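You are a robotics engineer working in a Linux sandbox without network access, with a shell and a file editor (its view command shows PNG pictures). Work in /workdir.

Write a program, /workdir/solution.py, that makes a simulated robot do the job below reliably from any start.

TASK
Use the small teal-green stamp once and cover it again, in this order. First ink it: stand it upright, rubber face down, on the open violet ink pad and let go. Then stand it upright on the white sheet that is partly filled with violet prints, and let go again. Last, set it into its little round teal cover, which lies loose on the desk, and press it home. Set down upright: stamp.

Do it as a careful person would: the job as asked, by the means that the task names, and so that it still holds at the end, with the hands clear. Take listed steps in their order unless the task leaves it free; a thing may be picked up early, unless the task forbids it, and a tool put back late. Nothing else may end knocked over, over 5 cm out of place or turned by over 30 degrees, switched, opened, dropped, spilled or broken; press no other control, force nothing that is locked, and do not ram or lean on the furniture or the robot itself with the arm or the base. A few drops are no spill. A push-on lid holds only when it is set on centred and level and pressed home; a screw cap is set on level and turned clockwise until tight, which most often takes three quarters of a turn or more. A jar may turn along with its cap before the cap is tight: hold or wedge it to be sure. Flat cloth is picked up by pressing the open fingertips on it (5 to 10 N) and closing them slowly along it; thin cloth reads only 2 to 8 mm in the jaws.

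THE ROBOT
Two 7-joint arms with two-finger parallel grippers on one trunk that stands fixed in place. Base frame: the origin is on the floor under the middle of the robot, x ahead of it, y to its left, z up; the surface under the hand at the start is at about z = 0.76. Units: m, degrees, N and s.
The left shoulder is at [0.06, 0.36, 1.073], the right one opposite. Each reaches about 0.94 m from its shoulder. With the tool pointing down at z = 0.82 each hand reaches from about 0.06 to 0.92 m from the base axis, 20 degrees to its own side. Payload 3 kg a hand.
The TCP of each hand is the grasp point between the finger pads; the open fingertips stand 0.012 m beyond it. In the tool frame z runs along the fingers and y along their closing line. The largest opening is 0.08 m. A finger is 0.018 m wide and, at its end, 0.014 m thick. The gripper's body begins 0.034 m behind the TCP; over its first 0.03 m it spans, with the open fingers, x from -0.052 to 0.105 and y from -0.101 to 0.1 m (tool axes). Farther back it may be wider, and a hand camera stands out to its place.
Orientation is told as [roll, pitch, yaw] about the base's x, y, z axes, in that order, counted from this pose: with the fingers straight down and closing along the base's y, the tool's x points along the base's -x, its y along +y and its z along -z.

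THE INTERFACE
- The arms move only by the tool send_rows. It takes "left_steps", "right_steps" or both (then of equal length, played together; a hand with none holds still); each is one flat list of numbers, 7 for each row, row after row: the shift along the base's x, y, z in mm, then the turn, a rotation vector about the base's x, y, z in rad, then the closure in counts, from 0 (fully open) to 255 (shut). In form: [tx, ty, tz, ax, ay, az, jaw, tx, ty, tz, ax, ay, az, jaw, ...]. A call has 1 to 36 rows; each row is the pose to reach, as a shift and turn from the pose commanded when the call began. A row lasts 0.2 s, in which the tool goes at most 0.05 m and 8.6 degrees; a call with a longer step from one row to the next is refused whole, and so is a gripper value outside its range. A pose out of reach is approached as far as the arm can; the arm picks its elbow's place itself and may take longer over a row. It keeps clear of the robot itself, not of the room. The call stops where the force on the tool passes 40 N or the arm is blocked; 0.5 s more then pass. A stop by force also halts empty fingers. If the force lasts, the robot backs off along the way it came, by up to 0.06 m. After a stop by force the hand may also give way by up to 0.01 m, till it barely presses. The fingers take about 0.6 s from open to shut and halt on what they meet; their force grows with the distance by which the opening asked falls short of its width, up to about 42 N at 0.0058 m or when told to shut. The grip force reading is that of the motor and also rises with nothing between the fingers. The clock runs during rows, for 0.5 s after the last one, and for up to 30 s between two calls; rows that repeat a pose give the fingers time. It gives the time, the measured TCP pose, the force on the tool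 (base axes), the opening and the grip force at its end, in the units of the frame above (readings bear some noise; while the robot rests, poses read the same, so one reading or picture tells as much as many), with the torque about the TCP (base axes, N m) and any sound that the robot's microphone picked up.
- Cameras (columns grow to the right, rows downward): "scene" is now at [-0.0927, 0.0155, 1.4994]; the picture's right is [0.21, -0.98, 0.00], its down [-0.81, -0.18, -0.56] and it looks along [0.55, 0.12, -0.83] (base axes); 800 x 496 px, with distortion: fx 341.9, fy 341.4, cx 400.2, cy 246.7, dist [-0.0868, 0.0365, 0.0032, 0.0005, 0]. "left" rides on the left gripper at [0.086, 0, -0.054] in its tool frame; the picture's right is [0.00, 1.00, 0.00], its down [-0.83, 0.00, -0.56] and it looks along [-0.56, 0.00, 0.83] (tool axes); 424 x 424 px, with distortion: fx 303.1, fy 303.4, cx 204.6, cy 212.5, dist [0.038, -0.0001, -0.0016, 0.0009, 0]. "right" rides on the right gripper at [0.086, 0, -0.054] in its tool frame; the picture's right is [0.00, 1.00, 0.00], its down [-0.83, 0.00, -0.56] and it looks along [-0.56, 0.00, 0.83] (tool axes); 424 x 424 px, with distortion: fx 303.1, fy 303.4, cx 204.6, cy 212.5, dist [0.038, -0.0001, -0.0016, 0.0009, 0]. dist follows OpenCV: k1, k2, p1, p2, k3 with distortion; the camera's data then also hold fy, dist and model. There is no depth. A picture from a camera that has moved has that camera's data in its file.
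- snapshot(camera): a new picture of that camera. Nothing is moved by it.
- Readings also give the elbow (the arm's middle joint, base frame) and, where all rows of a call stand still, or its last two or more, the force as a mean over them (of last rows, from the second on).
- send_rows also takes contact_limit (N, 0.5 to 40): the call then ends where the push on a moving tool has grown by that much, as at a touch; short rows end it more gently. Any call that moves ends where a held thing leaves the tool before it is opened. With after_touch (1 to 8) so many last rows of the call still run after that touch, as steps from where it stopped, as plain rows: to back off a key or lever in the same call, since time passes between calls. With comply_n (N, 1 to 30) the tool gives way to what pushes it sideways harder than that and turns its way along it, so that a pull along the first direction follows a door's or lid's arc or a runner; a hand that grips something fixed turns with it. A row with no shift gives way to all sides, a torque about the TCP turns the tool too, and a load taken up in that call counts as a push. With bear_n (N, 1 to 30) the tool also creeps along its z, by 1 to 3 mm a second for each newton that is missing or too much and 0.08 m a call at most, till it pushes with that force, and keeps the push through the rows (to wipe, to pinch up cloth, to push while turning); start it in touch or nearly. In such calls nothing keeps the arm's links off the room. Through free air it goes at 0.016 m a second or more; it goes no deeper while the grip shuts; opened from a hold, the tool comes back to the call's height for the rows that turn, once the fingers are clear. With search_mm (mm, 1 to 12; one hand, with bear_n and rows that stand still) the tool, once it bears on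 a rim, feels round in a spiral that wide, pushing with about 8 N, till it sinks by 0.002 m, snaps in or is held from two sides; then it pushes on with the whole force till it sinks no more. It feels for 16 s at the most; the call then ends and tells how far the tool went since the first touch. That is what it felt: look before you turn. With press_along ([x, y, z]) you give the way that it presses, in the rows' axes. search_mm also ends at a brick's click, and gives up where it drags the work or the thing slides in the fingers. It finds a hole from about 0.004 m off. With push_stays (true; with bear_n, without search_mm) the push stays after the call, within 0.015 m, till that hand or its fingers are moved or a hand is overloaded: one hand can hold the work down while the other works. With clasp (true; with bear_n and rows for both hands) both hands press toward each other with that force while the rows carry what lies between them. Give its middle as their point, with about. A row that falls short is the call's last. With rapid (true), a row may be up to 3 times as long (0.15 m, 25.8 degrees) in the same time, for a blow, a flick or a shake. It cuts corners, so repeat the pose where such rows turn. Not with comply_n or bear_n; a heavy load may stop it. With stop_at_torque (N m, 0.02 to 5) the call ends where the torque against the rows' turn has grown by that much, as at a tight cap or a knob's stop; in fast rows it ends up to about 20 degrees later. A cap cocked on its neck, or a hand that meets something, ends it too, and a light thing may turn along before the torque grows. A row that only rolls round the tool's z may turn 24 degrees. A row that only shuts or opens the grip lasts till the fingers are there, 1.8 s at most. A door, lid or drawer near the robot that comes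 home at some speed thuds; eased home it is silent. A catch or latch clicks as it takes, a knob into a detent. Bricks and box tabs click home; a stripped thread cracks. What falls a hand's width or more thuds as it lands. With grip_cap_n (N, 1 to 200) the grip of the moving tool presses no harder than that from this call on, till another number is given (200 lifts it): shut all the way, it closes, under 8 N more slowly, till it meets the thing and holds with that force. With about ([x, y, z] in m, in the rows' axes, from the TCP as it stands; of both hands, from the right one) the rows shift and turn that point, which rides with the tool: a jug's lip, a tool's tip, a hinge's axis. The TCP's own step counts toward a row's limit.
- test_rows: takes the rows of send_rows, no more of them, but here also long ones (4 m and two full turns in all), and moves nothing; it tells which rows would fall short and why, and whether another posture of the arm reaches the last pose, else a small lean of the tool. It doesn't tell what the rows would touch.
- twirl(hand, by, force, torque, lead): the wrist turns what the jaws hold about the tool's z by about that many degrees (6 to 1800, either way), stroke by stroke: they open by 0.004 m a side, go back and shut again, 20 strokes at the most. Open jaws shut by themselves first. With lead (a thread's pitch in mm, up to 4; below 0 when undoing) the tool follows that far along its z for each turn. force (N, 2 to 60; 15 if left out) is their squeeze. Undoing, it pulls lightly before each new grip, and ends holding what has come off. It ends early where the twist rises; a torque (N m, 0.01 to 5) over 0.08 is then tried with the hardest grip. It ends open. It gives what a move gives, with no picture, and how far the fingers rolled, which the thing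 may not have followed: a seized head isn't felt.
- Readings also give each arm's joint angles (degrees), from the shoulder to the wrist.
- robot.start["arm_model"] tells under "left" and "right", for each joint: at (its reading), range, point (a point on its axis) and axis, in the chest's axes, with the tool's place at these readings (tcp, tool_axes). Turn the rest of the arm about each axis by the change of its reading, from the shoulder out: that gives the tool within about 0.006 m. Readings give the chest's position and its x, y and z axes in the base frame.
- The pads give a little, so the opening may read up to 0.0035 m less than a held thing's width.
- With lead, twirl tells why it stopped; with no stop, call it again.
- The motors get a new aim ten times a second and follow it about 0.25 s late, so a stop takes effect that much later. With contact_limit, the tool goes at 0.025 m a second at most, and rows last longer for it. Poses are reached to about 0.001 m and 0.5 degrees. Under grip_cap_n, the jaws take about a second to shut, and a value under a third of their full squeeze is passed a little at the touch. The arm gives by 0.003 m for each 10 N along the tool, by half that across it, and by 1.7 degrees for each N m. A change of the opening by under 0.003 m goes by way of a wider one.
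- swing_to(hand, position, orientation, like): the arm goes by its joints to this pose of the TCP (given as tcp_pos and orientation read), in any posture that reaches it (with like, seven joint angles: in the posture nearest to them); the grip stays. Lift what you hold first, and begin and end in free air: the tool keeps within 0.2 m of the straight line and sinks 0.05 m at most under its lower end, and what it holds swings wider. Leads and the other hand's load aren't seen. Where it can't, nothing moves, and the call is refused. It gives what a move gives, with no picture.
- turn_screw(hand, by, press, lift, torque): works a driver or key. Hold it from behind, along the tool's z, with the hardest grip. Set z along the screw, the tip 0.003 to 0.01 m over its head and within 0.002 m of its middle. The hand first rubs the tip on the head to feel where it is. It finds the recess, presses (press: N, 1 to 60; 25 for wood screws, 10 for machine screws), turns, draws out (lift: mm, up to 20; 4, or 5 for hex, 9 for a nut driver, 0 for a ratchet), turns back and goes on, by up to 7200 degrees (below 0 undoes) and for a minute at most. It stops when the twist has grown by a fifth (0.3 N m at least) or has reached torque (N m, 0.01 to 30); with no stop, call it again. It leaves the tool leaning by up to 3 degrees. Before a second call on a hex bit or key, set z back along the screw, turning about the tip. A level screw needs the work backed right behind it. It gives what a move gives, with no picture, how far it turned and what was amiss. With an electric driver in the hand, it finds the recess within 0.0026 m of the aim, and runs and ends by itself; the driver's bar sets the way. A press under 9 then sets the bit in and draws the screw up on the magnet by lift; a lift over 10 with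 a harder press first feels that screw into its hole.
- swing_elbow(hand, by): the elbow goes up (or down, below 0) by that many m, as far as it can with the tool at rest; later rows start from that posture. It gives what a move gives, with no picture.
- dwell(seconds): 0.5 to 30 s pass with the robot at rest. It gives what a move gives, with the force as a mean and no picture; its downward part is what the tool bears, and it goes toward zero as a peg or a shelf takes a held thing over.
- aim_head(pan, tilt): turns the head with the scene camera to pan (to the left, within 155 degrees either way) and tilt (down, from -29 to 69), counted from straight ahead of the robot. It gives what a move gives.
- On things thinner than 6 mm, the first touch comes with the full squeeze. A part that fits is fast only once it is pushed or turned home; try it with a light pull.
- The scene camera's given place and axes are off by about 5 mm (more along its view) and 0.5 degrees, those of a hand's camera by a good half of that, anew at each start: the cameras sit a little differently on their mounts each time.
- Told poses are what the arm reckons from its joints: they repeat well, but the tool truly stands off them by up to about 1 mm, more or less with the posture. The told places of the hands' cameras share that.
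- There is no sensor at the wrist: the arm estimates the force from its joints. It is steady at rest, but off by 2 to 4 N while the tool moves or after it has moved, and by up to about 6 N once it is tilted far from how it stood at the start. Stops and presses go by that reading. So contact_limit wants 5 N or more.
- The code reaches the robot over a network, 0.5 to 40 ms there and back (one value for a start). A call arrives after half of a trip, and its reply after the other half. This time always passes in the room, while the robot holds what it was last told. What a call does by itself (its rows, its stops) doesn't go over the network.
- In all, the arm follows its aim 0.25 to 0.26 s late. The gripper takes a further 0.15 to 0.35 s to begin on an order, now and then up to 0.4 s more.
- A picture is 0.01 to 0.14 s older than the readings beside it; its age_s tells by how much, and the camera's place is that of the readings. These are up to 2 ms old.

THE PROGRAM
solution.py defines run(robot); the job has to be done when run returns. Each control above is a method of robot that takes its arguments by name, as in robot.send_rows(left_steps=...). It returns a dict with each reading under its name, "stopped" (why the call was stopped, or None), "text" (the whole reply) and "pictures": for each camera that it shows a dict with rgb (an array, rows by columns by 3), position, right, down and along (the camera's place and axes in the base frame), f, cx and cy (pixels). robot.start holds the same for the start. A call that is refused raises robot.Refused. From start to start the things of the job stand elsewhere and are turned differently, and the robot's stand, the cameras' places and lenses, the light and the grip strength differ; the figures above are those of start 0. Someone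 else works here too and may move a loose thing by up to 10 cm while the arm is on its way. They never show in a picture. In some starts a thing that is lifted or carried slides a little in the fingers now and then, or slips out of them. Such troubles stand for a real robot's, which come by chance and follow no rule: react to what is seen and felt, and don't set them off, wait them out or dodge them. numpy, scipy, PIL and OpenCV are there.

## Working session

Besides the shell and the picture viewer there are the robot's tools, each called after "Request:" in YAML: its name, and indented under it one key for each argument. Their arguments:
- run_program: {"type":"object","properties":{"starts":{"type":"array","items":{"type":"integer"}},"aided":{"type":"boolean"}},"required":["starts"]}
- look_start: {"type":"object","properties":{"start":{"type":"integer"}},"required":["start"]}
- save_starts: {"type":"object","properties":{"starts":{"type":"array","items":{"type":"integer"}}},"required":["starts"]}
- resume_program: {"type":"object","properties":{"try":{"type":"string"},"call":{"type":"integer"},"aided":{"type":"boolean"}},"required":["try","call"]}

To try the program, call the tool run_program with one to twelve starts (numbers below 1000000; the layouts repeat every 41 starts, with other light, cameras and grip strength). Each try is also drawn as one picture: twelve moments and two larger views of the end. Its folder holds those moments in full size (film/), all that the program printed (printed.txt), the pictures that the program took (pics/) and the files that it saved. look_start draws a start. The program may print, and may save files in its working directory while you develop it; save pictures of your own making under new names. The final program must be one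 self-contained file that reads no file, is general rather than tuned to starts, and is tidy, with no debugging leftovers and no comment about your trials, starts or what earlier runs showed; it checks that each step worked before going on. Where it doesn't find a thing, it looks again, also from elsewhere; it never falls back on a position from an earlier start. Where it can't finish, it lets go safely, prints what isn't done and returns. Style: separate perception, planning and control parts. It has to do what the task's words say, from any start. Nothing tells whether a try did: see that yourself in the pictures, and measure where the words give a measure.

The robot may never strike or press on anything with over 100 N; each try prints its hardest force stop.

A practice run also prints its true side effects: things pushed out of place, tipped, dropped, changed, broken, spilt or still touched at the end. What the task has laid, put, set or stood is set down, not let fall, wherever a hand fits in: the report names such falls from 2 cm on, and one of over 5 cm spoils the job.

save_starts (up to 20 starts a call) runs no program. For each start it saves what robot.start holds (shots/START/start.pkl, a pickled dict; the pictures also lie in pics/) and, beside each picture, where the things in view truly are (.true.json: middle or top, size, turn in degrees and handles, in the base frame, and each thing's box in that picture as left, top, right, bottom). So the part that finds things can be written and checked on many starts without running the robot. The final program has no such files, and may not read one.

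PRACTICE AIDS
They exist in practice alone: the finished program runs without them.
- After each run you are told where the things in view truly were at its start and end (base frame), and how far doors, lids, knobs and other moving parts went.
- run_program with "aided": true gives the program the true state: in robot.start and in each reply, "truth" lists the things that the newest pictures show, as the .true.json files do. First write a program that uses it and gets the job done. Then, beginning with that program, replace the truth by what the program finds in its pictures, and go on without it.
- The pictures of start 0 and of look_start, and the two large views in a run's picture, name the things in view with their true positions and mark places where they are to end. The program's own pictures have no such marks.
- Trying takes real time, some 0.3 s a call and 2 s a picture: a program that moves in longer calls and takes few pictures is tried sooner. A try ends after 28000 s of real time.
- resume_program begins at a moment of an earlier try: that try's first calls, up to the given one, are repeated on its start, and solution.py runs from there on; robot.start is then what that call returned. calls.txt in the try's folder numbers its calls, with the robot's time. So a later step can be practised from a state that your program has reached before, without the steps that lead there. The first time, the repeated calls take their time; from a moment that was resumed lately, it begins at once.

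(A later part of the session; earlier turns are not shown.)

```bash
cd /workdir; cat > tab.py <<'E'
import pickle,json,os
import numpy as np
for s in range(60):
    if not os.path.exists(f'shots/{s}'): continue
    d=pickle.load(open(f'shots/{s}/start.pkl','rb'))
    T={}
    for c in ['scene','left','right']:
        for t in json.load(open(f'shots/{s}/pics/000_{c}.true.json'))['things']:
            T.setdefault(t['name'],t)
    def f(n):
        if n not in T: return 'none'
        t=T[n]; return '%.3f %6.3f %.3f y%4d t%s'%(*t['centre'],t.get('yaw',0),t.get('tilt',''))
    print(s,'|',f('teal smile stamp'),'|',f('cover of the teal stamp'),'|',f('violet ink pad'),'|',f('half stamped sheet')[:18],'|',f('pink wink stamp')[:12],'|',f('cream heart stamp')[:12],'|',f('lid of the violet ink pad')[:12],len(T))
for s in range(60):
    d=pickle.load(open(f'shots/{s}/start.pkl','rb'))
    print(s,d['left_tcp_pos'],d['left_orientation'],d['right_tcp_pos'],d['right_orientation'],d['head pan, tilt'],d['chest position'],d['pictures']['scene']['position'])
E
python3 tab.py
```

```text
0 | 0.795  0.075 0.780 y-137 t0 | 0.561  0.018 0.763 y  39 t0 | 0.493  0.129 0.766 y -41 t0 | 0.623 -0.191 0.760 | 0.638 -0.065 | 0.671 -0.059 | 0.700  0.200 9
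1 | 0.630  0.169 0.780 y 133 t0 | 0.685  0.094 0.763 y   5 t0 | 0.599  0.003 0.766 y -92 t0 | 0.673 -0.191 0.760 | 0.688 -0.065 | 0.721 -0.059 | 0.750  0.200 8
2 | 0.522  0.295 0.780 y  97 t0 | 0.819  0.358 0.763 y 111 t0 | 0.486  0.120 0.766 y  89 t0 | 0.623 -0.091 0.760 | 0.638  0.035 | 0.671  0.041 | 0.700  0.300 8
3 | 0.217  0.698 0.780 y  28 t0 | 0.695  0.637 0.763 y -75 t0 | 0.551  0.643 0.766 y -59 t0 | 0.576  0.377 0.760 | none | none | 0.353  0.707 5
4 | 0.681  0.254 0.780 y -93 t0 | 0.902  0.107 0.763 y 124 t0 | 0.797  0.135 0.766 y-143 t0 | 0.723 -0.141 0.760 | 0.738 -0.015 | 0.771 -0.009 | 0.800  0.250 9
5 | 0.641  0.257 0.780 y -95 t0 | 0.920  0.322 0.763 y -83 t0 | 0.618  0.132 0.766 y -75 t0 | 0.723 -0.091 0.760 | 0.738  0.035 | 0.771  0.041 | 0.800  0.300 9
6 | 0.611  0.116 0.780 y -67 t0 | 0.584  0.265 0.763 y 173 t0 | 0.527  0.050 0.766 y -29 t0 | 0.623 -0.141 0.760 | 0.638 -0.015 | 0.671 -0.009 | 0.700  0.250 9
7 | 0.516  0.324 0.780 y -50 t0 | 0.767  0.014 0.763 y  80 t0 | 0.486  0.199 0.766 y-113 t0 | 0.623 -0.141 0.760 | 0.638 -0.015 | 0.671 -0.009 | 0.700  0.250 9
8 | 0.570  0.293 0.780 y -10 t0 | 0.829  0.278 0.763 y 172 t0 | 0.513  0.052 0.766 y  28 t0 | 0.623 -0.141 0.760 | 0.638 -0.015 | 0.671 -0.009 | 0.700  0.250 9
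9 | 0.719  0.168 0.780 y -99 t0 | 0.893  0.134 0.763 y-135 t0 | 0.609  0.058 0.766 y-158 t0 | 0.723 -0.141 0.760 | 0.738 -0.015 | 0.771 -0.009 | 0.800  0.250 8
10 | 0.788  0.086 0.780 y 163 t0 | 0.862  0.072 0.763 y  97 t0 | 0.694  0.049 0.766 y  99 t0 | 0.623 -0.191 0.760 | 0.638 -0.065 | 0.671 -0.059 | 0.700  0.200 9
11 | 0.612  0.335 0.780 y  21 t0 | 0.825  0.033 0.763 y  26 t0 | 0.574  0.009 0.766 y 118 t0 | 0.673 -0.191 0.760 | 0.688 -0.065 | 0.721 -0.059 | 0.750  0.200 9
12 | 0.595  0.288 0.780 y  89 t0 | 0.560  0.228 0.763 y -86 t0 | 0.703  0.155 0.766 y  85 t0 | 0.623 -0.141 0.760 | 0.638 -0.015 | 0.671 -0.009 | 0.700  0.250 9
13 | 0.552  0.303 0.780 y  54 t0 | 0.879  0.150 0.763 y 162 t0 | 0.532  0.035 0.766 y  75 t0 | 0.623 -0.141 0.760 | 0.638 -0.015 | 0.671 -0.009 | 0.700  0.250 9
14 | 0.660  0.290 0.780 y -26 t0 | 0.889  0.222 0.763 y-163 t0 | 0.546  0.146 0.766 y-133 t0 | 0.673 -0.141 0.760 | 0.688 -0.015 | 0.721 -0.009 | 0.750  0.250 9
15 | 0.835  0.232 0.780 y  11 t0 | 0.576  0.060 0.763 y  33 t0 | 0.522  0.245 0.766 y 168 t0 | 0.673 -0.091 0.760 | 0.688  0.035 | 0.721  0.041 | 0.750  0.300 9
16 | 0.813  0.143 0.780 y  16 t0 | 0.820 -0.071 0.763 y 112 t0 | 0.570  0.291 0.766 y -37 t0 | 0.623 -0.141 0.760 | 0.638 -0.015 | 0.671 -0.009 | 0.700  0.250 9
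17 | 0.591  0.332 0.780 y -90 t0 | 0.590  0.173 0.763 y -72 t0 | 0.489  0.193 0.766 y  52 t0 | 0.623 -0.141 0.760 | 0.638 -0.015 | 0.671 -0.009 | none 8
18 | 0.757  0.329 0.780 y -55 t0 | 0.856  0.078 0.763 y-153 t0 | 0.564  0.219 0.766 y 122 t0 | 0.623 -0.141 0.760 | 0.638 -0.015 | 0.671 -0.009 | 0.700  0.250 9
19 | 0.729  0.234 0.780 y 178 t0 | 0.887  0.224 0.763 y  39 t0 | 0.604  0.300 0.766 y -24 t0 | 0.673 -0.091 0.760 | 0.688  0.035 | 0.721  0.041 | 0.750  0.300 9
20 | 0.583  0.124 0.780 y -21 t0 | 0.593  0.180 0.763 y  94 t0 | 0.488  0.051 0.766 y-177 t0 | 0.623 -0.141 0.760 | 0.638 -0.015 | 0.671 -0.009 | 0.700  0.250 9
21 | 0.617  0.327 0.780 y 131 t0 | 0.818  0.103 0.763 y-135 t0 | 0.632  0.247 0.766 y  73 t0 | 0.673 -0.141 0.760 | 0.688 -0.015 | 0.721 -0.009 | 0.750  0.250 9
22 | 0.580  0.115 0.780 y  78 t0 | 0.704  0.045 0.763 y 150 t0 | 0.489  0.245 0.766 y  47 t0 | 0.623 -0.141 0.760 | 0.638 -0.015 | 0.671 -0.009 | 0.700  0.250 9
23 | 0.732  0.230 0.780 y  81 t0 | 0.867  0.172 0.763 y -41 t0 | 0.555  0.082 0.766 y  83 t0 | 0.673 -0.091 0.760 | 0.688  0.035 | 0.721  0.041 | 0.750  0.300 9
24 | 0.752  0.138 0.780 y-133 t0 | 0.773  0.069 0.763 y 170 t0 | 0.577  0.149 0.766 y -32 t0 | 0.673 -0.191 0.760 | 0.688 -0.065 | 0.721 -0.059 | 0.750  0.200 9
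25 | 0.807  0.259 0.780 y -81 t0 | 0.571  0.260 0.763 y  50 t0 | 0.691  0.101 0.766 y 129 t0 | 0.623 -0.141 0.760 | 0.638 -0.015 | 0.671 -0.009 | 0.700  0.250 9
26 | 0.624  0.191 0.780 y 104 t0 | 0.890 -0.133 0.763 y 140 t0 | 0.582  0.056 0.766 y 157 t0 | 0.673 -0.141 0.760 | 0.688 -0.015 | 0.721 -0.009 | 0.750  0.250 9
27 | 0.580  0.412 0.780 y -75 t0 | 0.683  0.221 0.763 y -26 t0 | 0.538  0.164 0.766 y-106 t0 | 0.673 -0.091 0.760 | 0.688  0.035 | 0.721  0.041 | 0.750  0.300 9
28 | 0.816  0.191 0.780 y 161 t0 | 0.942  0.246 0.763 y -97 t0 | 0.694  0.074 0.766 y-158 t0 | 0.723 -0.141 0.760 | 0.738 -0.015 | 0.771 -0.009 | 0.800  0.250 9
29 | 0.661  0.190 0.780 y 100 t0 | 0.547  0.064 0.763 y  -2 t0 | 0.665  0.077 0.766 y -90 t0 | 0.673 -0.141 0.760 | 0.688 -0.015 | 0.721 -0.009 | 0.750  0.250 9
30 | 0.785  0.161 0.780 y-132 t0 | 0.540  0.067 0.763 y  73 t0 | 0.572  0.257 0.766 y -44 t0 | 0.673 -0.141 0.760 | 0.688 -0.015 | 0.721 -0.009 | none 8
31 | 0.667  0.111 0.780 y -96 t0 | 0.858  0.091 0.763 y-172 t0 | 0.546  0.044 0.766 y 132 t0 | 0.673 -0.191 0.760 | 0.688 -0.065 | 0.721 -0.059 | 0.750  0.200 9
32 | 0.653  0.326 0.780 y  19 t0 | 0.668  0.160 0.763 y  26 t0 | 0.765  0.124 0.766 y  58 t0 | 0.723 -0.141 0.760 | 0.738 -0.015 | 0.771 -0.009 | 0.800  0.250 9
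33 | 0.863  0.103 0.780 y 154 t0 | 0.792 -0.050 0.763 y-155 t0 | 0.719  0.062 0.766 y  43 t0 | 0.673 -0.191 0.760 | 0.688 -0.065 | 0.721 -0.059 | 0.750  0.200 9
34 | 0.676  0.138 0.780 y -37 t0 | 0.921  0.165 0.763 y -15 t0 | 0.552  0.227 0.766 y-168 t0 | 0.673 -0.141 0.760 | 0.688 -0.015 | 0.721 -0.009 | 0.750  0.250 9
35 | 0.654  0.349 0.780 y  39 t0 | 0.711  0.244 0.763 y-135 t0 | 0.615  0.107 0.766 y -31 t0 | 0.723 -0.141 0.760 | 0.738 -0.015 | none | 0.800  0.250 6
36 | 0.603  0.311 0.780 y -51 t0 | 0.730  0.181 0.763 y -12 t0 | 0.657  0.055 0.766 y-168 t0 | 0.723 -0.141 0.760 | 0.738 -0.015 | 0.771 -0.009 | 0.800  0.250 9
37 | 0.545  0.292 0.780 y 157 t0 | 0.599  0.205 0.763 y -51 t0 | 0.788  0.078 0.766 y -73 t0 | 0.673 -0.141 0.760 | 0.688 -0.015 | 0.721 -0.009 | 0.750  0.250 9
38 | 0.588  0.221 0.780 y  78 t0 | 0.713  0.136 0.763 y -97 t0 | 0.567  0.091 0.766 y 152 t0 | 0.673 -0.091 0.760 | 0.688  0.035 | 0.721  0.041 | 0.750  0.300 9
39 | 0.578  0.215 0.780 y -72 t0 | 0.754  0.182 0.763 y 124 t0 | 0.640  0.124 0.766 y  68 t0 | 0.673 -0.141 0.760 | 0.688 -0.015 | 0.721 -0.009 | 0.750  0.250 9
40 | 0.513  0.136 0.780 y  44 t0 | 0.659  0.164 0.763 y-136 t0 | 0.548  0.033 0.766 y -64 t0 | 0.623 -0.141 0.760 | 0.638 -0.015 | 0.671 -0.009 | 0.700  0.250 9
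41 | 0.795  0.075 0.780 y-137 t0 | 0.561  0.018 0.763 y  39 t0 | 0.493  0.129 0.766 y -41 t0 | 0.623 -0.191 0.760 | 0.638 -0.065 | 0.671 -0.059 | 0.700  0.200 9
42 | 0.630  0.169 0.780 y 133 t0 | 0.685  0.094 0.763 y   5 t0 | 0.599  0.003 0.766 y -92 t0 | 0.673 -0.191 0.760 | 0.688 -0.065 | 0.721 -0.059 | 0.750  0.200 9
43 | 0.522  0.295 0.780 y  97 t0 | 0.819  0.358 0.763 y 111 t0 | 0.486  0.119 0.766 y  89 t0 | 0.623 -0.091 0.760 | 0.638  0.035 | 0.671  0.041 | 0.700  0.300 9
44 | 0.217  0.698 0.780 y  28 t0 | 0.695  0.637 0.763 y -75 t0 | 0.552  0.643 0.766 y -59 t0 | 0.576  0.376 0.760 | none | none | 0.354  0.707 5
45 | 0.681  0.254 0.780 y -94 t0 | 0.902  0.107 0.763 y 124 t0 | 0.797  0.134 0.766 y-143 t0 | 0.723 -0.141 0.760 | 0.738 -0.015 | 0.771 -0.009 | 0.800  0.250 8
46 | 0.641  0.257 0.780 y -95 t0 | 0.920  0.322 0.763 y -83 t0 | 0.618  0.132 0.766 y -75 t0 | 0.723 -0.091 0.760 | 0.738  0.035 | none | none 5
47 | 0.611  0.116 0.780 y -67 t0 | 0.584  0.265 0.763 y 173 t0 | 0.527  0.050 0.766 y -29 t0 | 0.623 -0.141 0.760 | 0.638 -0.015 | 0.671 -0.009 | 0.700  0.250 9
48 | 0.516  0.324 0.780 y -50 t0 | 0.767  0.014 0.763 y  80 t0 | 0.486  0.199 0.766 y-113 t0 | 0.623 -0.141 0.760 | 0.638 -0.015 | 0.671 -0.009 | 0.700  0.250 9
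49 | 0.570  0.293 0.780 y -10 t0 | 0.829  0.278 0.763 y 172 t0 | 0.513  0.052 0.766 y  28 t0 | 0.623 -0.141 0.760 | 0.638 -0.015 | 0.671 -0.009 | 0.700  0.250 9
50 | 0.719  0.168 0.780 y -99 t0 | 0.893  0.134 0.763 y-135 t0 | 0.609  0.058 0.766 y-158 t0 | 0.723 -0.141 0.760 | 0.738 -0.015 | 0.771 -0.009 | 0.800  0.250 9
51 | 0.788  0.086 0.780 y 163 t0 | 0.862  0.072 0.763 y  97 t0 | 0.694  0.050 0.766 y  99 t0 | 0.623 -0.191 0.760 | 0.638 -0.065 | 0.671 -0.059 | 0.700  0.200 9
52 | 0.612  0.335 0.780 y  21 t0 | 0.825  0.033 0.763 y  26 t0 | 0.574  0.009 0.766 y 118 t0 | 0.673 -0.191 0.760 | 0.688 -0.065 | 0.721 -0.059 | 0.750  0.200 8
53 | 0.595  0.288 0.780 y  89 t0 | 0.560  0.228 0.763 y -86 t0 | 0.703  0.156 0.766 y  85 t0 | 0.623 -0.141 0.760 | 0.638 -0.015 | 0.671 -0.009 | 0.700  0.250 8
54 | 0.552  0.303 0.780 y  54 t0 | 0.879  0.150 0.763 y 162 t0 | 0.532  0.035 0.766 y  75 t0 | 0.623 -0.141 0.760 | 0.638 -0.015 | 0.671 -0.009 | 0.700  0.250 9
55 | 0.660  0.290 0.780 y -26 t0 | 0.889  0.222 0.763 y-163 t0 | 0.546  0.146 0.766 y-133 t0 | 0.673 -0.141 0.760 | 0.688 -0.015 | 0.721 -0.009 | none 8
56 | 0.835  0.232 0.780 y  11 t0 | 0.576  0.060 0.763 y  33 t0 | 0.522  0.245 0.766 y 168 t0 | 0.673 -0.091 0.760 | 0.688  0.035 | 0.721  0.041 | 0.750  0.300 9
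57 | 0.813  0.143 0.780 y  16 t0 | 0.820 -0.071 0.763 y 112 t0 | 0.570  0.291 0.766 y -37 t0 | 0.623 -0.141 0.760 | 0.638 -0.015 | 0.671 -0.009 | 0.700  0.250 9
58 | 0.591  0.332 0.780 y -90 t0 | 0.590  0.173 0.763 y -72 t0 | 0.489  0.193 0.766 y  52 t0 | 0.623 -0.141 0.760 | 0.638 -0.015 | 0.671 -0.009 | 0.700  0.250 9
59 | 0.757  0.329 0.780 y -55 t0 | 0.856  0.078 0.763 y-153 t0 | 0.564  0.219 0.766 y 122 t0 | 0.623 -0.141 0.760 | 0.638 -0.015 | 0.671 -0.009 | none 8
0 [0.4236, 0.237, 1.0708] [0.0, 0.0, 0.0] [0.6225, -0.2324, 1.0293] [0.0, 0.0, 0.0] [12.3, 56.1] [-0.0001, 0.0001, 1.0729] [-0.0927  0.0155  1.4994]
1 [0.6276, 0.2876, 1.0352] [0.0, 0.0, 0.0] [0.5072, -0.1525, 1.0303] [0.0, 0.0, 0.0] [-11.6, 54.2] [-0.0, 0.0001, 1.073] [-0.0905 -0.0151  1.5017]
2 [0.4115, 0.3794, 0.9911] [0.0, 0.0, -0.1] [0.4088, -0.0373, 1.0557] [0.0, 0.0, 0.0] [9.8, 42.4] [-0.0001, 0.0001, 1.073] [-0.0793  0.0145  1.5184]
3 [0.1565, 0.6523, 1.0858] [0.0, 0.0, 0.0] [0.4846, 0.0255, 1.0671] [-0.1, 0.0, 0.1] [27.3, 52.0] [-0.0, -0.0001, 1.0729] [-0.0954  0.0354  1.5046]
4 [0.5387, 0.31, 1.04] [0.0, 0.0, 0.0] [0.6678, -0.1395, 0.995] [0.0, 0.0, 0.0] [2.9, 46.4] [-0.0, -0.0, 1.0728] [-0.0815  0.0042  1.5125]
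5 [0.4582, 0.3874, 1.0374] [0.0, 0.0, 0.0] [0.5173, -0.1192, 0.977] [0.0, 0.0, -0.1] [-2.7, 40.4] [-0.0001, -0.0001, 1.073] [-0.0766 -0.004   1.5215]
6 [0.5523, 0.2693, 1.0221] [0.0, 0.0, 0.0] [0.6359, -0.2127, 0.997] [0.0, 0.0, 0.0] [5.1, 37.0] [-0.0001, -0.0, 1.073] [-0.0746  0.0081  1.5267]
7 [0.462, 0.2731, 1.0049] [0.0, 0.0, -0.1] [0.5322, -0.0749, 0.9985] [0.0, 0.0, 0.1] [10.7, 45.2] [-0.0001, -0.0001, 1.0731] [-0.0818  0.0156  1.5143]
8 [0.3759, 0.3072, 1.0735] [0.0, 0.0, 0.0] [0.5135, -0.1182, 1.0093] [0.0, 0.0, 0.0] [-13.6, 55.6] [0.0001, -0.0, 1.073] [-0.0926 -0.0172  1.5   ]
9 [0.5005, 0.2172, 1.05] [0.0, 0.1, -0.1] [0.495, -0.2199, 1.0587] [0.0, 0.0, 0.0] [14.1, 47.3] [-0.0, -0.0002, 1.073] [-0.0846  0.0199  1.5113]
10 [0.4899, 0.2697, 0.9861] [0.0, 0.0, 0.0] [0.52, -0.2051, 1.0248] [0.0, 0.0, -0.1] [7.1, 37.7] [0.0001, 0.0, 1.073] [-0.0754  0.0111  1.5256]
11 [0.5391, 0.2341, 1.0546] [0.0, 0.0, 0.1] [0.5927, -0.1608, 1.081] [0.0, 0.0, 0.0] [-4.9, 34.6] [-0.0, -0.0001, 1.0729] [-0.0732 -0.0078  1.5304]
12 [0.4893, 0.328, 0.9987] [0.0, 0.0, 0.0] [0.5671, -0.1295, 0.9897] [0.0, 0.0, 0.0] [-10.7, 37.3] [-0.0001, 0.0002, 1.073] [-0.0755 -0.0166  1.5258]
13 [0.3972, 0.2786, 1.0102] [0.0, 0.0, 0.0] [0.523, -0.1254, 1.0403] [0.0, -0.1, 0.0] [-12.7, 46.7] [0.0001, -0.0, 1.0729] [-0.0836 -0.0181  1.5121]
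14 [0.4547, 0.2814, 1.0719] [0.0, 0.0, 0.0] [0.6161, -0.1799, 0.9907] [-0.1, 0.1, -0.1] [-1.0, 51.2] [0.0002, 0.0, 1.073] [-8.5900e-02 -1.4000e-03  1.5058e+00]
15 [0.4587, 0.2615, 0.9827] [0.0, 0.0, 0.0] [0.5103, -0.1284, 1.0419] [0.0, 0.0, -0.1] [2.0, 48.1] [-0.0001, 0.0, 1.0731] [-0.0829  0.0028  1.5102]
16 [0.5208, 0.3321, 1.0131] [0.0, 0.0, 0.0] [0.516, -0.2314, 1.0657] [0.0, 0.0, 0.0] [13.7, 40.2] [0.0001, 0.0001, 1.0729] [-0.0789  0.0207  1.5218]
17 [0.2903, 0.7109, 0.981] [0.0, 0.0, 0.1] [0.6645, -0.1513, 1.061] [0.1, 0.0, 0.0] [-9.0, 51.6] [-0.0001, -0.0, 1.073] [-0.0872 -0.0122  1.5053]
18 [0.4273, 0.3244, 0.9936] [0.0, 0.0, 0.0] [0.6275, -0.2127, 1.0445] [0.0, 0.0, 0.0] [15.2, 44.3] [0.0001, 0.0001, 1.0728] [-0.0825  0.0221  1.5157]
19 [0.5189, 0.3046, 1.0048] [0.0, 0.0, 0.0] [0.4817, -0.0598, 1.0459] [0.0, -0.1, -0.1] [20.4, 43.0] [0.0, -0.0001, 1.073] [-0.0839  0.0297  1.5176]
20 [0.5033, 0.26, 1.0743] [0.0, 0.0, 0.0] [0.5636, -0.2212, 0.9981] [0.0, 0.0, 0.0] [-22.4, 54.8] [-0.0002, 0.0001, 1.0729] [-0.0953 -0.0284  1.5011]
21 [0.4374, 0.3297, 1.0748] [0.0, 0.0, 0.0] [0.594, -0.1458, 1.0126] [0.0, 0.1, 0.0] [15.4, 41.9] [-0.0003, 0.0001, 1.073] [-0.0808  0.023   1.5192]
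22 [0.6015, 0.2744, 1.0055] [0.0, -0.1, -0.1] [0.5964, -0.1749, 1.0307] [0.0, 0.0, 0.0] [-0.1, 40.9] [0.0, 0.0001, 1.0731] [-7.6900e-02 -1.0000e-04  1.5206e+00]
23 [0.4437, 0.2847, 1.0339] [0.0, -0.1, 0.0] [0.5194, -0.1055, 1.0318] [0.0, -0.2, -0.1] [-7.2, 37.7] [0.0, 0.0, 1.073] [-0.0754 -0.0112  1.5256]
24 [0.6385, 0.2627, 1.0619] [0.0, 0.0, 0.0] [0.6594, -0.1908, 1.0251] [0.0, 0.0, 0.0] [-17.5, 43.7] [-0.0, 0.0001, 1.0731] [-0.083  -0.0255  1.5165]
25 [0.5321, 0.3246, 1.0406] [-0.1, 0.0, -0.1] [0.5007, -0.1291, 1.0145] [0.0, 0.1, -0.2] [-17.6, 58.6] [0.0, -0.0001, 1.0728] [-0.0972 -0.0211  1.4962]
26 [0.5507, 0.2728, 1.05] [0.0, 0.1, 0.0] [0.4714, -0.2355, 1.032] [0.0, 0.0, 0.0] [0.1, 49.7] [0.0, -0.0001, 1.0728] [-8.4500e-02  1.0000e-04  1.5078e+00]
27 [0.4277, 0.3575, 0.9888] [0.0, 0.0, -0.1] [0.5111, -0.0516, 0.9921] [0.0, 0.0, -0.1] [6.5, 41.4] [-0.0, -0.0, 1.073] [-0.0778  0.0099  1.5199]
28 [0.5361, 0.2506, 1.0802] [0.0, 0.0, 0.0] [0.5822, -0.1652, 1.0524] [0.0, 0.0, 0.0] [-7.2, 51.8] [-0.0001, 0.0001, 1.0728] [-0.0872 -0.0097  1.5049]
29 [0.4952, 0.302, 1.0677] [0.0, 0.0, 0.0] [0.5431, -0.1321, 1.0395] [0.0, 0.0, 0.0] [-22.8, 36.9] [0.0001, 0.0001, 1.0731] [-0.0812 -0.0348  1.5268]
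30 [0.3991, 0.2765, 1.0802] [0.0, -0.1, 0.0] [0.5621, -0.1384, 1.0662] [0.0, -0.1, 0.0] [2.9, 48.4] [0.0001, -0.0, 1.073] [-0.0833  0.0041  1.5097]
31 [0.4739, 0.2361, 1.042] [0.0, 0.0, 0.0] [0.6213, -0.253, 0.9765] [0.0, 0.1, 0.0] [3.8, 48.0] [-0.0, -0.0001, 1.0729] [-0.0829  0.0054  1.5103]
32 [0.538, 0.3, 1.0599] [0.0, 0.0, 0.0] [0.5818, -0.1277, 1.0021] [0.0, 0.0, 0.0] [-1.1, 57.5] [0.0, 0.0, 1.0732] [-9.2600e-02 -1.4000e-03  1.4976e+00]
33 [0.5678, 0.2101, 1.0454] [0.1, 0.1, 0.0] [0.5463, -0.2372, 1.0213] [0.0, 0.0, 0.0] [-1.1, 38.5] [0.0001, -0.0001, 1.0731] [-0.0752 -0.0017  1.5244]
34 [0.4567, 0.2997, 1.0401] [0.0, 0.1, 0.0] [0.5078, -0.1129, 1.083] [0.0, -0.1, 0.0] [-16.3, 42.5] [0.0001, -0.0, 1.0731] [-0.0816 -0.0241  1.5182]
35 [0.4461, 0.3063, 1.0175] [0.0, -0.1, 0.1] [0.4053, -0.0645, 1.0746] [0.0, 0.0, 0.0] [18.4, 36.1] [0.0, -0.0, 1.0729] [-0.0783  0.0286  1.5281]
36 [0.5157, 0.3063, 1.0795] [0.0, 0.0, 0.0] [0.5968, -0.101, 1.07] [0.0, 0.0, 0.0] [6.0, 48.4] [-0.0002, 0.0, 1.0731] [-0.0836  0.0085  1.5097]
37 [0.5692, 0.2985, 1.0126] [0.0, 0.0, -0.1] [0.5418, -0.1397, 1.0577] [0.0, 0.0, 0.0] [-1.2, 50.3] [0.0, 0.0001, 1.073] [-0.0851 -0.0017  1.507 ]
38 [0.5501, 0.3772, 1.0375] [0.0, 0.0, 0.0] [0.6362, -0.2354, 0.9785] [0.0, 0.0, 0.0] [2.9, 40.6] [-0.0001, -0.0, 1.073] [-0.0768  0.0045  1.5212]
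39 [0.4042, 0.2687, 0.9803] [0.0, 0.0, -0.1] [0.5519, -0.1261, 0.9811] [0.0, 0.0, 0.1] [-15.2, 53.4] [-0.0001, 0.0001, 1.0731] [-0.0908 -0.0198  1.5028]
40 [0.5853, 0.3172, 1.0279] [0.0, 0.0, 0.0] [0.5496, -0.1445, 1.0817] [0.0, 0.0, 0.0] [4.0, 44.7] [0.0001, 0.0001, 1.0731] [-0.0802  0.0059  1.515 ]
41 [0.5226, 0.2702, 1.034] [0.0, 0.0, 0.0] [0.6111, -0.2998, 1.0236] [0.0, 0.0, 0.0] [5.5, 46.3] [0.0, 0.0, 1.073] [-0.0817  0.008   1.5126]
42 [0.5117, 0.263, 0.9903] [-0.1, -0.1, 0.1] [0.531, -0.2108, 1.002] [0.0, 0.0, -0.1] [-5.9, 48.5] [0.0, -0.0, 1.073] [-0.0837 -0.0083  1.5095]
43 [0.3815, 0.299, 1.0847] [0.1, 0.1, -0.2] [0.4835, -0.0355, 1.0251] [0.0, 0.0, 0.0] [12.8, 51.6] [0.0, -0.0001, 1.0731] [-0.0882  0.0173  1.5052]
44 [0.1572, 0.6516, 1.0808] [-0.2, 0.0, 0.0] [0.4812, 0.0586, 1.0319] [0.0, 0.2, -0.1] [24.0, 47.9] [0.0001, -0.0, 1.073] [-0.0897  0.0331  1.5104]
45 [0.5937, 0.2853, 1.0037] [0.0, 0.0, 0.0] [0.5792, -0.119, 1.0419] [0.0, -0.1, 0.0] [5.3, 36.1] [0.0, 0.0001, 1.0731] [-0.0741  0.0084  1.5281]
46 [0.4254, 0.3491, 1.0514] [0.0, 0.1, -0.1] [0.4087, -0.0415, 1.0653] [-0.1, 0.0, -0.1] [1.3, 31.9] [0.0001, -0.0, 1.0732] [-0.0714  0.0022  1.5348]
47 [0.4679, 0.2441, 1.0029] [0.0, 0.0, 0.0] [0.5911, -0.1839, 1.0682] [0.0, 0.0, -0.1] [17.6, 44.5] [-0.0, 0.0, 1.0729] [-0.0837  0.0256  1.5153]
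48 [0.4004, 0.2738, 0.9795] [0.0, -0.1, 0.0] [0.6374, -0.132, 1.0696] [0.0, 0.0, 0.0] [1.0, 48.6] [-0.0001, 0.0001, 1.0731] [-8.3400e-02  1.4000e-03  1.5095e+00]
49 [0.4043, 0.2685, 1.0373] [0.0, 0.0, 0.0] [0.6206, -0.1034, 1.057] [0.0, 0.0, 0.0] [5.2, 51.8] [-0.0, 0.0, 1.0729] [-0.0868  0.007   1.505 ]
50 [0.6317, 0.2844, 1.0259] [0.0, 0.0, 0.0] [0.6683, -0.1674, 1.0187] [0.0, 0.0, -0.1] [0.2, 36.0] [-0.0001, -0.0, 1.0731] [-7.3600e-02  4.0000e-04  1.5283e+00]
51 [0.5017, 0.263, 1.0067] [0.0, 0.0, 0.0] [0.4679, -0.2239, 0.9956] [0.0, 0.0, 0.0] [2.1, 39.2] [0.0, -0.0002, 1.073] [-0.0758  0.0033  1.5234]
52 [0.4642, 0.2557, 0.9819] [0.0, 0.0, 0.1] [0.5219, -0.1346, 1.0451] [0.0, 0.0, -0.1] [11.2, 50.5] [0.0, 0.0001, 1.0731] [-0.0868  0.0153  1.5067]
53 [0.4891, 0.3274, 0.9881] [0.0, 0.0, 0.0] [0.4826, -0.0486, 1.0063] [0.0, 0.0, 0.0] [-10.6, 45.6] [-0.0001, 0.0001, 1.073] [-0.0822 -0.0152  1.5136]
54 [0.5451, 0.2898, 1.0392] [0.0, 0.0, 0.0] [0.6698, -0.1987, 1.0679] [0.0, 0.0, -0.1] [0.4, 42.0] [-0.0001, -0.0, 1.0729] [-7.770e-02  6.000e-04  1.519e+00]
55 [0.3981, 0.2773, 1.0783] [0.0, 0.0, 0.1] [0.4076, -0.0494, 1.0662] [0.0, 0.0, 0.0] [1.3, 38.3] [0.0, -0.0001, 1.0729] [-0.0751  0.002   1.5246]
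56 [0.4332, 0.3273, 1.0014] [0.1, 0.0, -0.2] [0.5286, -0.1471, 1.0676] [0.0, 0.0, 0.0] [8.3, 42.5] [-0.0001, -0.0001, 1.0731] [-0.079   0.0125  1.5183]
57 [0.6077, 0.3064, 1.0834] [0.0, 0.0, -0.1] [0.6301, -0.2171, 0.9806] [0.1, 0.1, 0.0] [10.8, 38.1] [0.0, -0.0001, 1.0729] [-0.0766  0.0168  1.5249]
58 [0.3995, 0.2753, 1.054] [0.0, 0.0, 0.0] [0.4816, -0.0598, 1.0386] [0.0, 0.0, 0.0] [-10.1, 45.3] [-0.0, -0.0, 1.073] [-0.0818 -0.0147  1.5141]
59 [0.3134, 0.6946, 1.0122] [0.0, 0.0, 0.0] [0.6369, -0.1467, 1.0362] [0.0, 0.0, 0.0] [-16.8, 52.1] [-0.0, -0.0001, 1.073] [-0.0901 -0.0223  1.5046]
```

```bash
cd /workdir; mkdir -p v; cat > mont.py <<'E'
import pickle,sys,cv2,numpy as np
def load(s): return pickle.load(open(f'shots/{s}/start.pkl','rb'))
S=[int(a) for a in sys.argv[2:]]
rows=[]
for s in S:
    p=load(s)['pictures']
    a=np.zeros((496,800+424*2,3),np.uint8)
    a[:,:800]=p['scene']['rgb']; a[:424,800:1224]=p['left']['rgb'][::-1,::-1]; a[:424,1224:]=p['right']['rgb'][::-1,::-1]
    cv2.putText(a,str(s),(820,470),0,1,(255,255,0),2)
    rows.append(a)
cv2.imwrite(sys.argv[1],np.vstack(rows)[...,::-1])
E
python3 mont.py v/a.png 1 3 4; python3 mont.py v/b.png 5 17 28
```

```text
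(no output)
```

View /workdir/v/a.png

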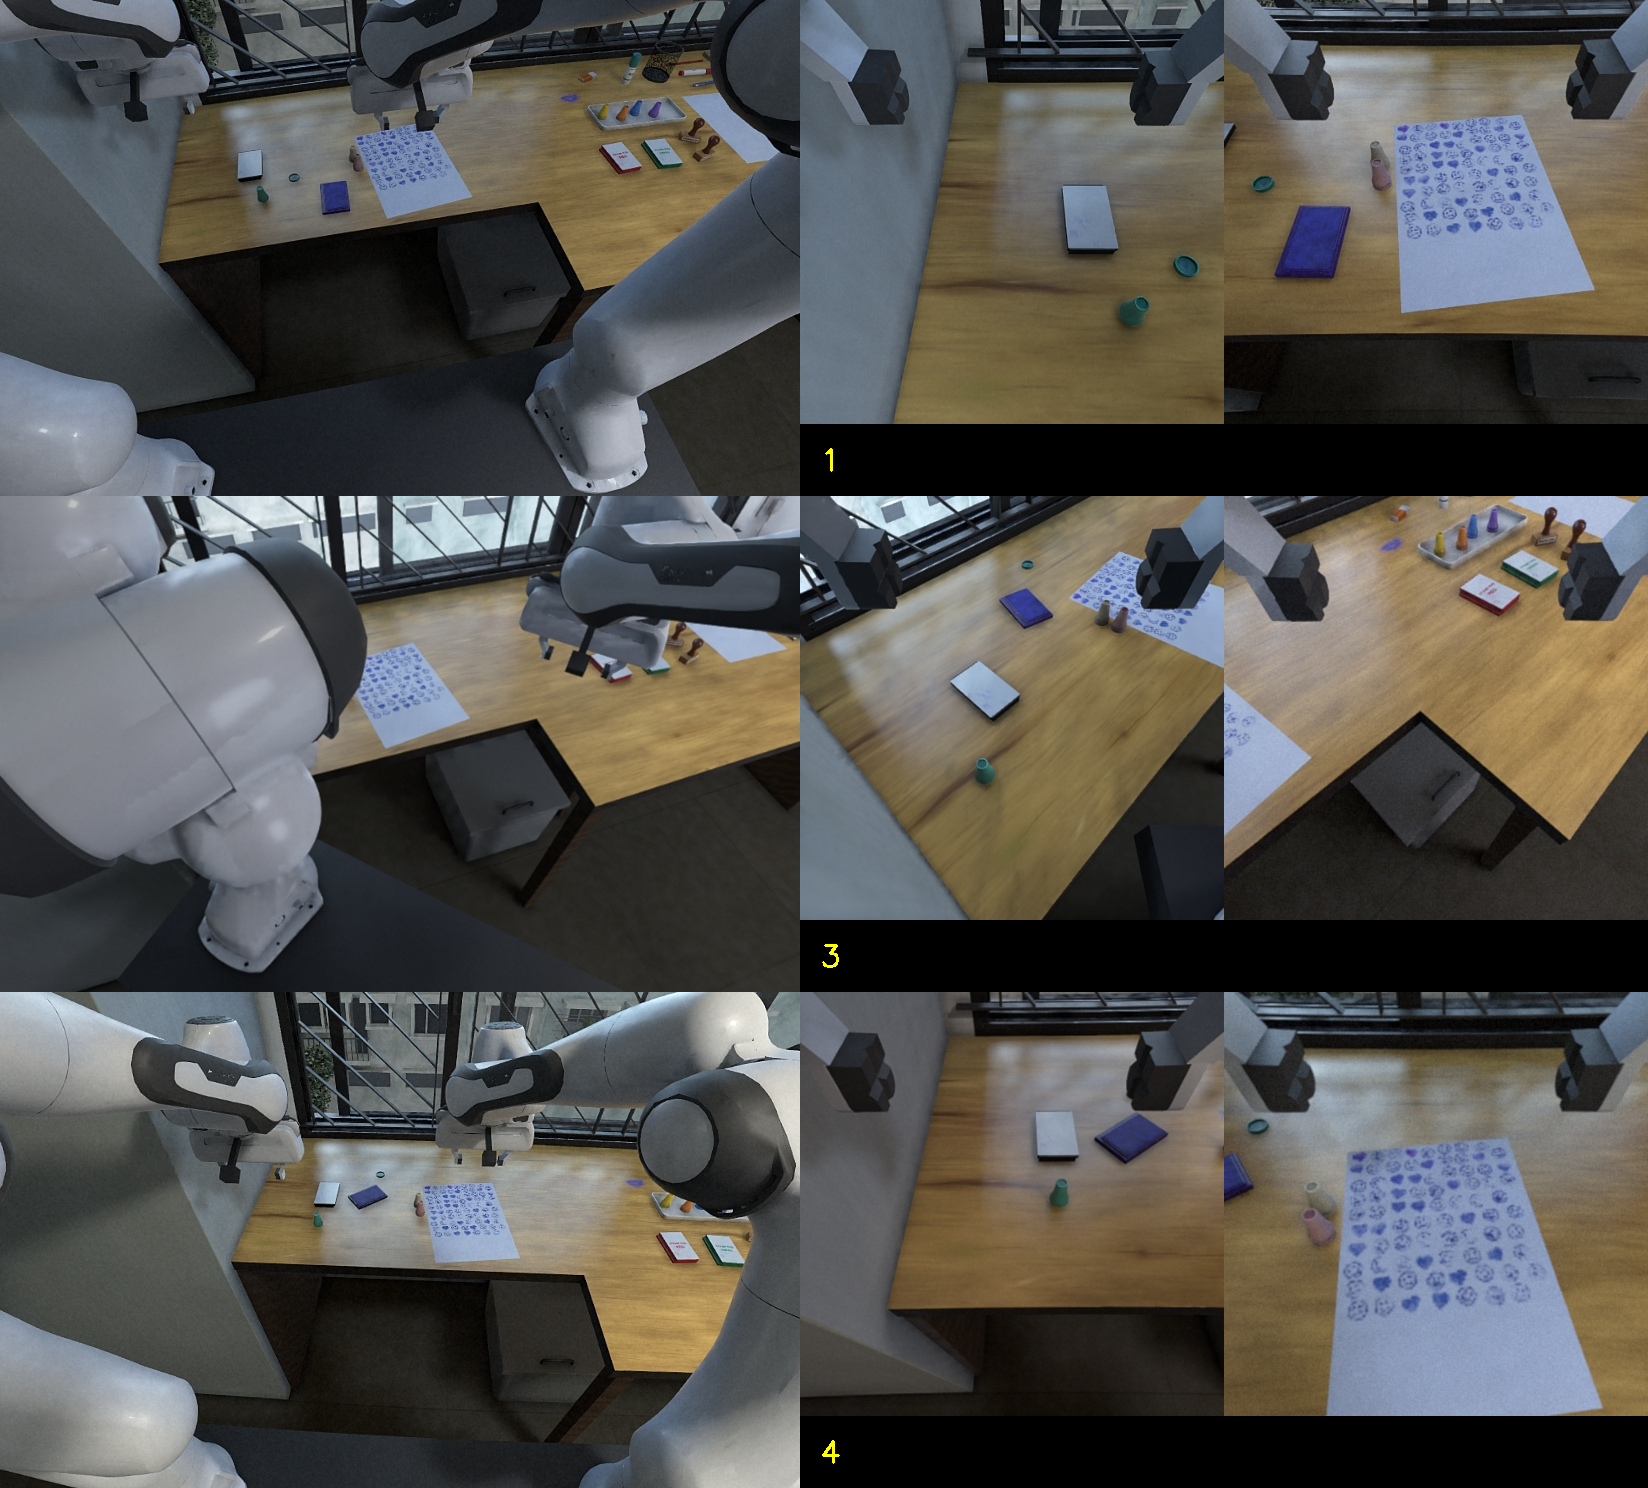

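View /workdir/v/b.png

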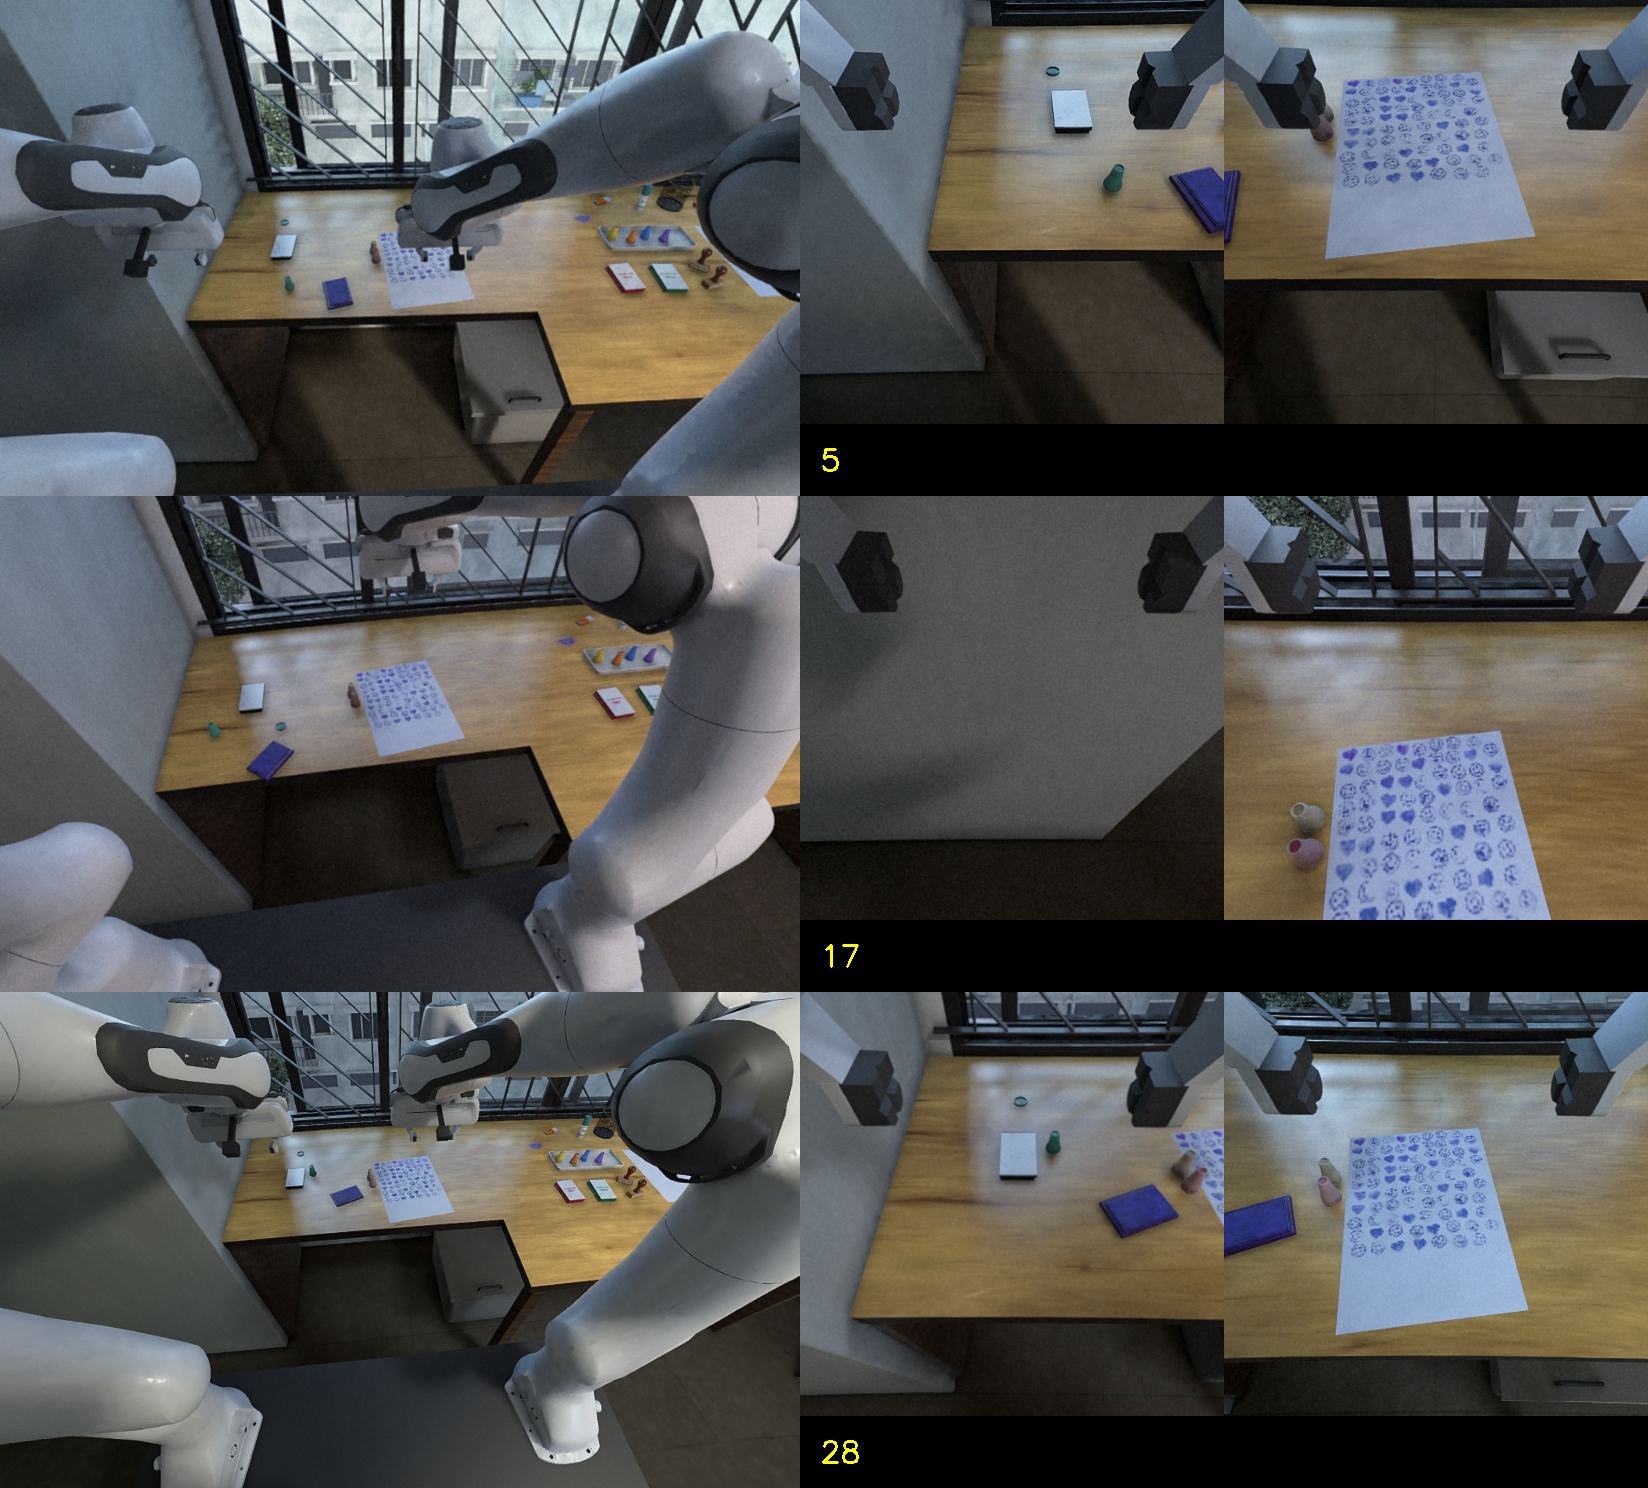

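```bash
cd /workdir; cat > crop.py <<'E'
import pickle,sys,cv2,numpy as np,json
tiles={'teal smile stamp':[], 'cover of the teal stamp':[]}
for s in range(60):
    p=pickle.load(open(f'shots/{s}/start.pkl','rb'))['pictures']
    for c in ['left','right']:
        for t in json.load(open(f'shots/{s}/pics/000_{c}.true.json'))['things']:
            if t['name'] in tiles and 'box' in t:
                b=t['box']; cx=(b[0]+b[2])//2; cy=(b[1]+b[3])//2
                if min(cx,cy)<25 or max(cx,cy)>399: continue
                im=p[c]['rgb'][cy-25:cy+25,cx-25:cx+25][::-1,::-1]
                im=cv2.resize(im,(150,150),interpolation=cv2.INTER_CUBIC)
                cv2.putText(im,f'{s}{c[0]}',(2,14),0,.5,(255,255,0),1)
                tiles[t['name']].append(im)
out=[]
for k,v in tiles.items():
    v=v[:30]
    while len(v)%10: v.append(np.zeros((150,150,3),np.uint8))
    out+= [np.hstack(v[i:i+10]) for i in range(0,len(v),10)]
cv2.imwrite('v/a.png',np.vstack(out)[...,::-1])
E
python3 crop.py; python3 mont.py v/b.png 44 59 46
```

```text
(no output)
```

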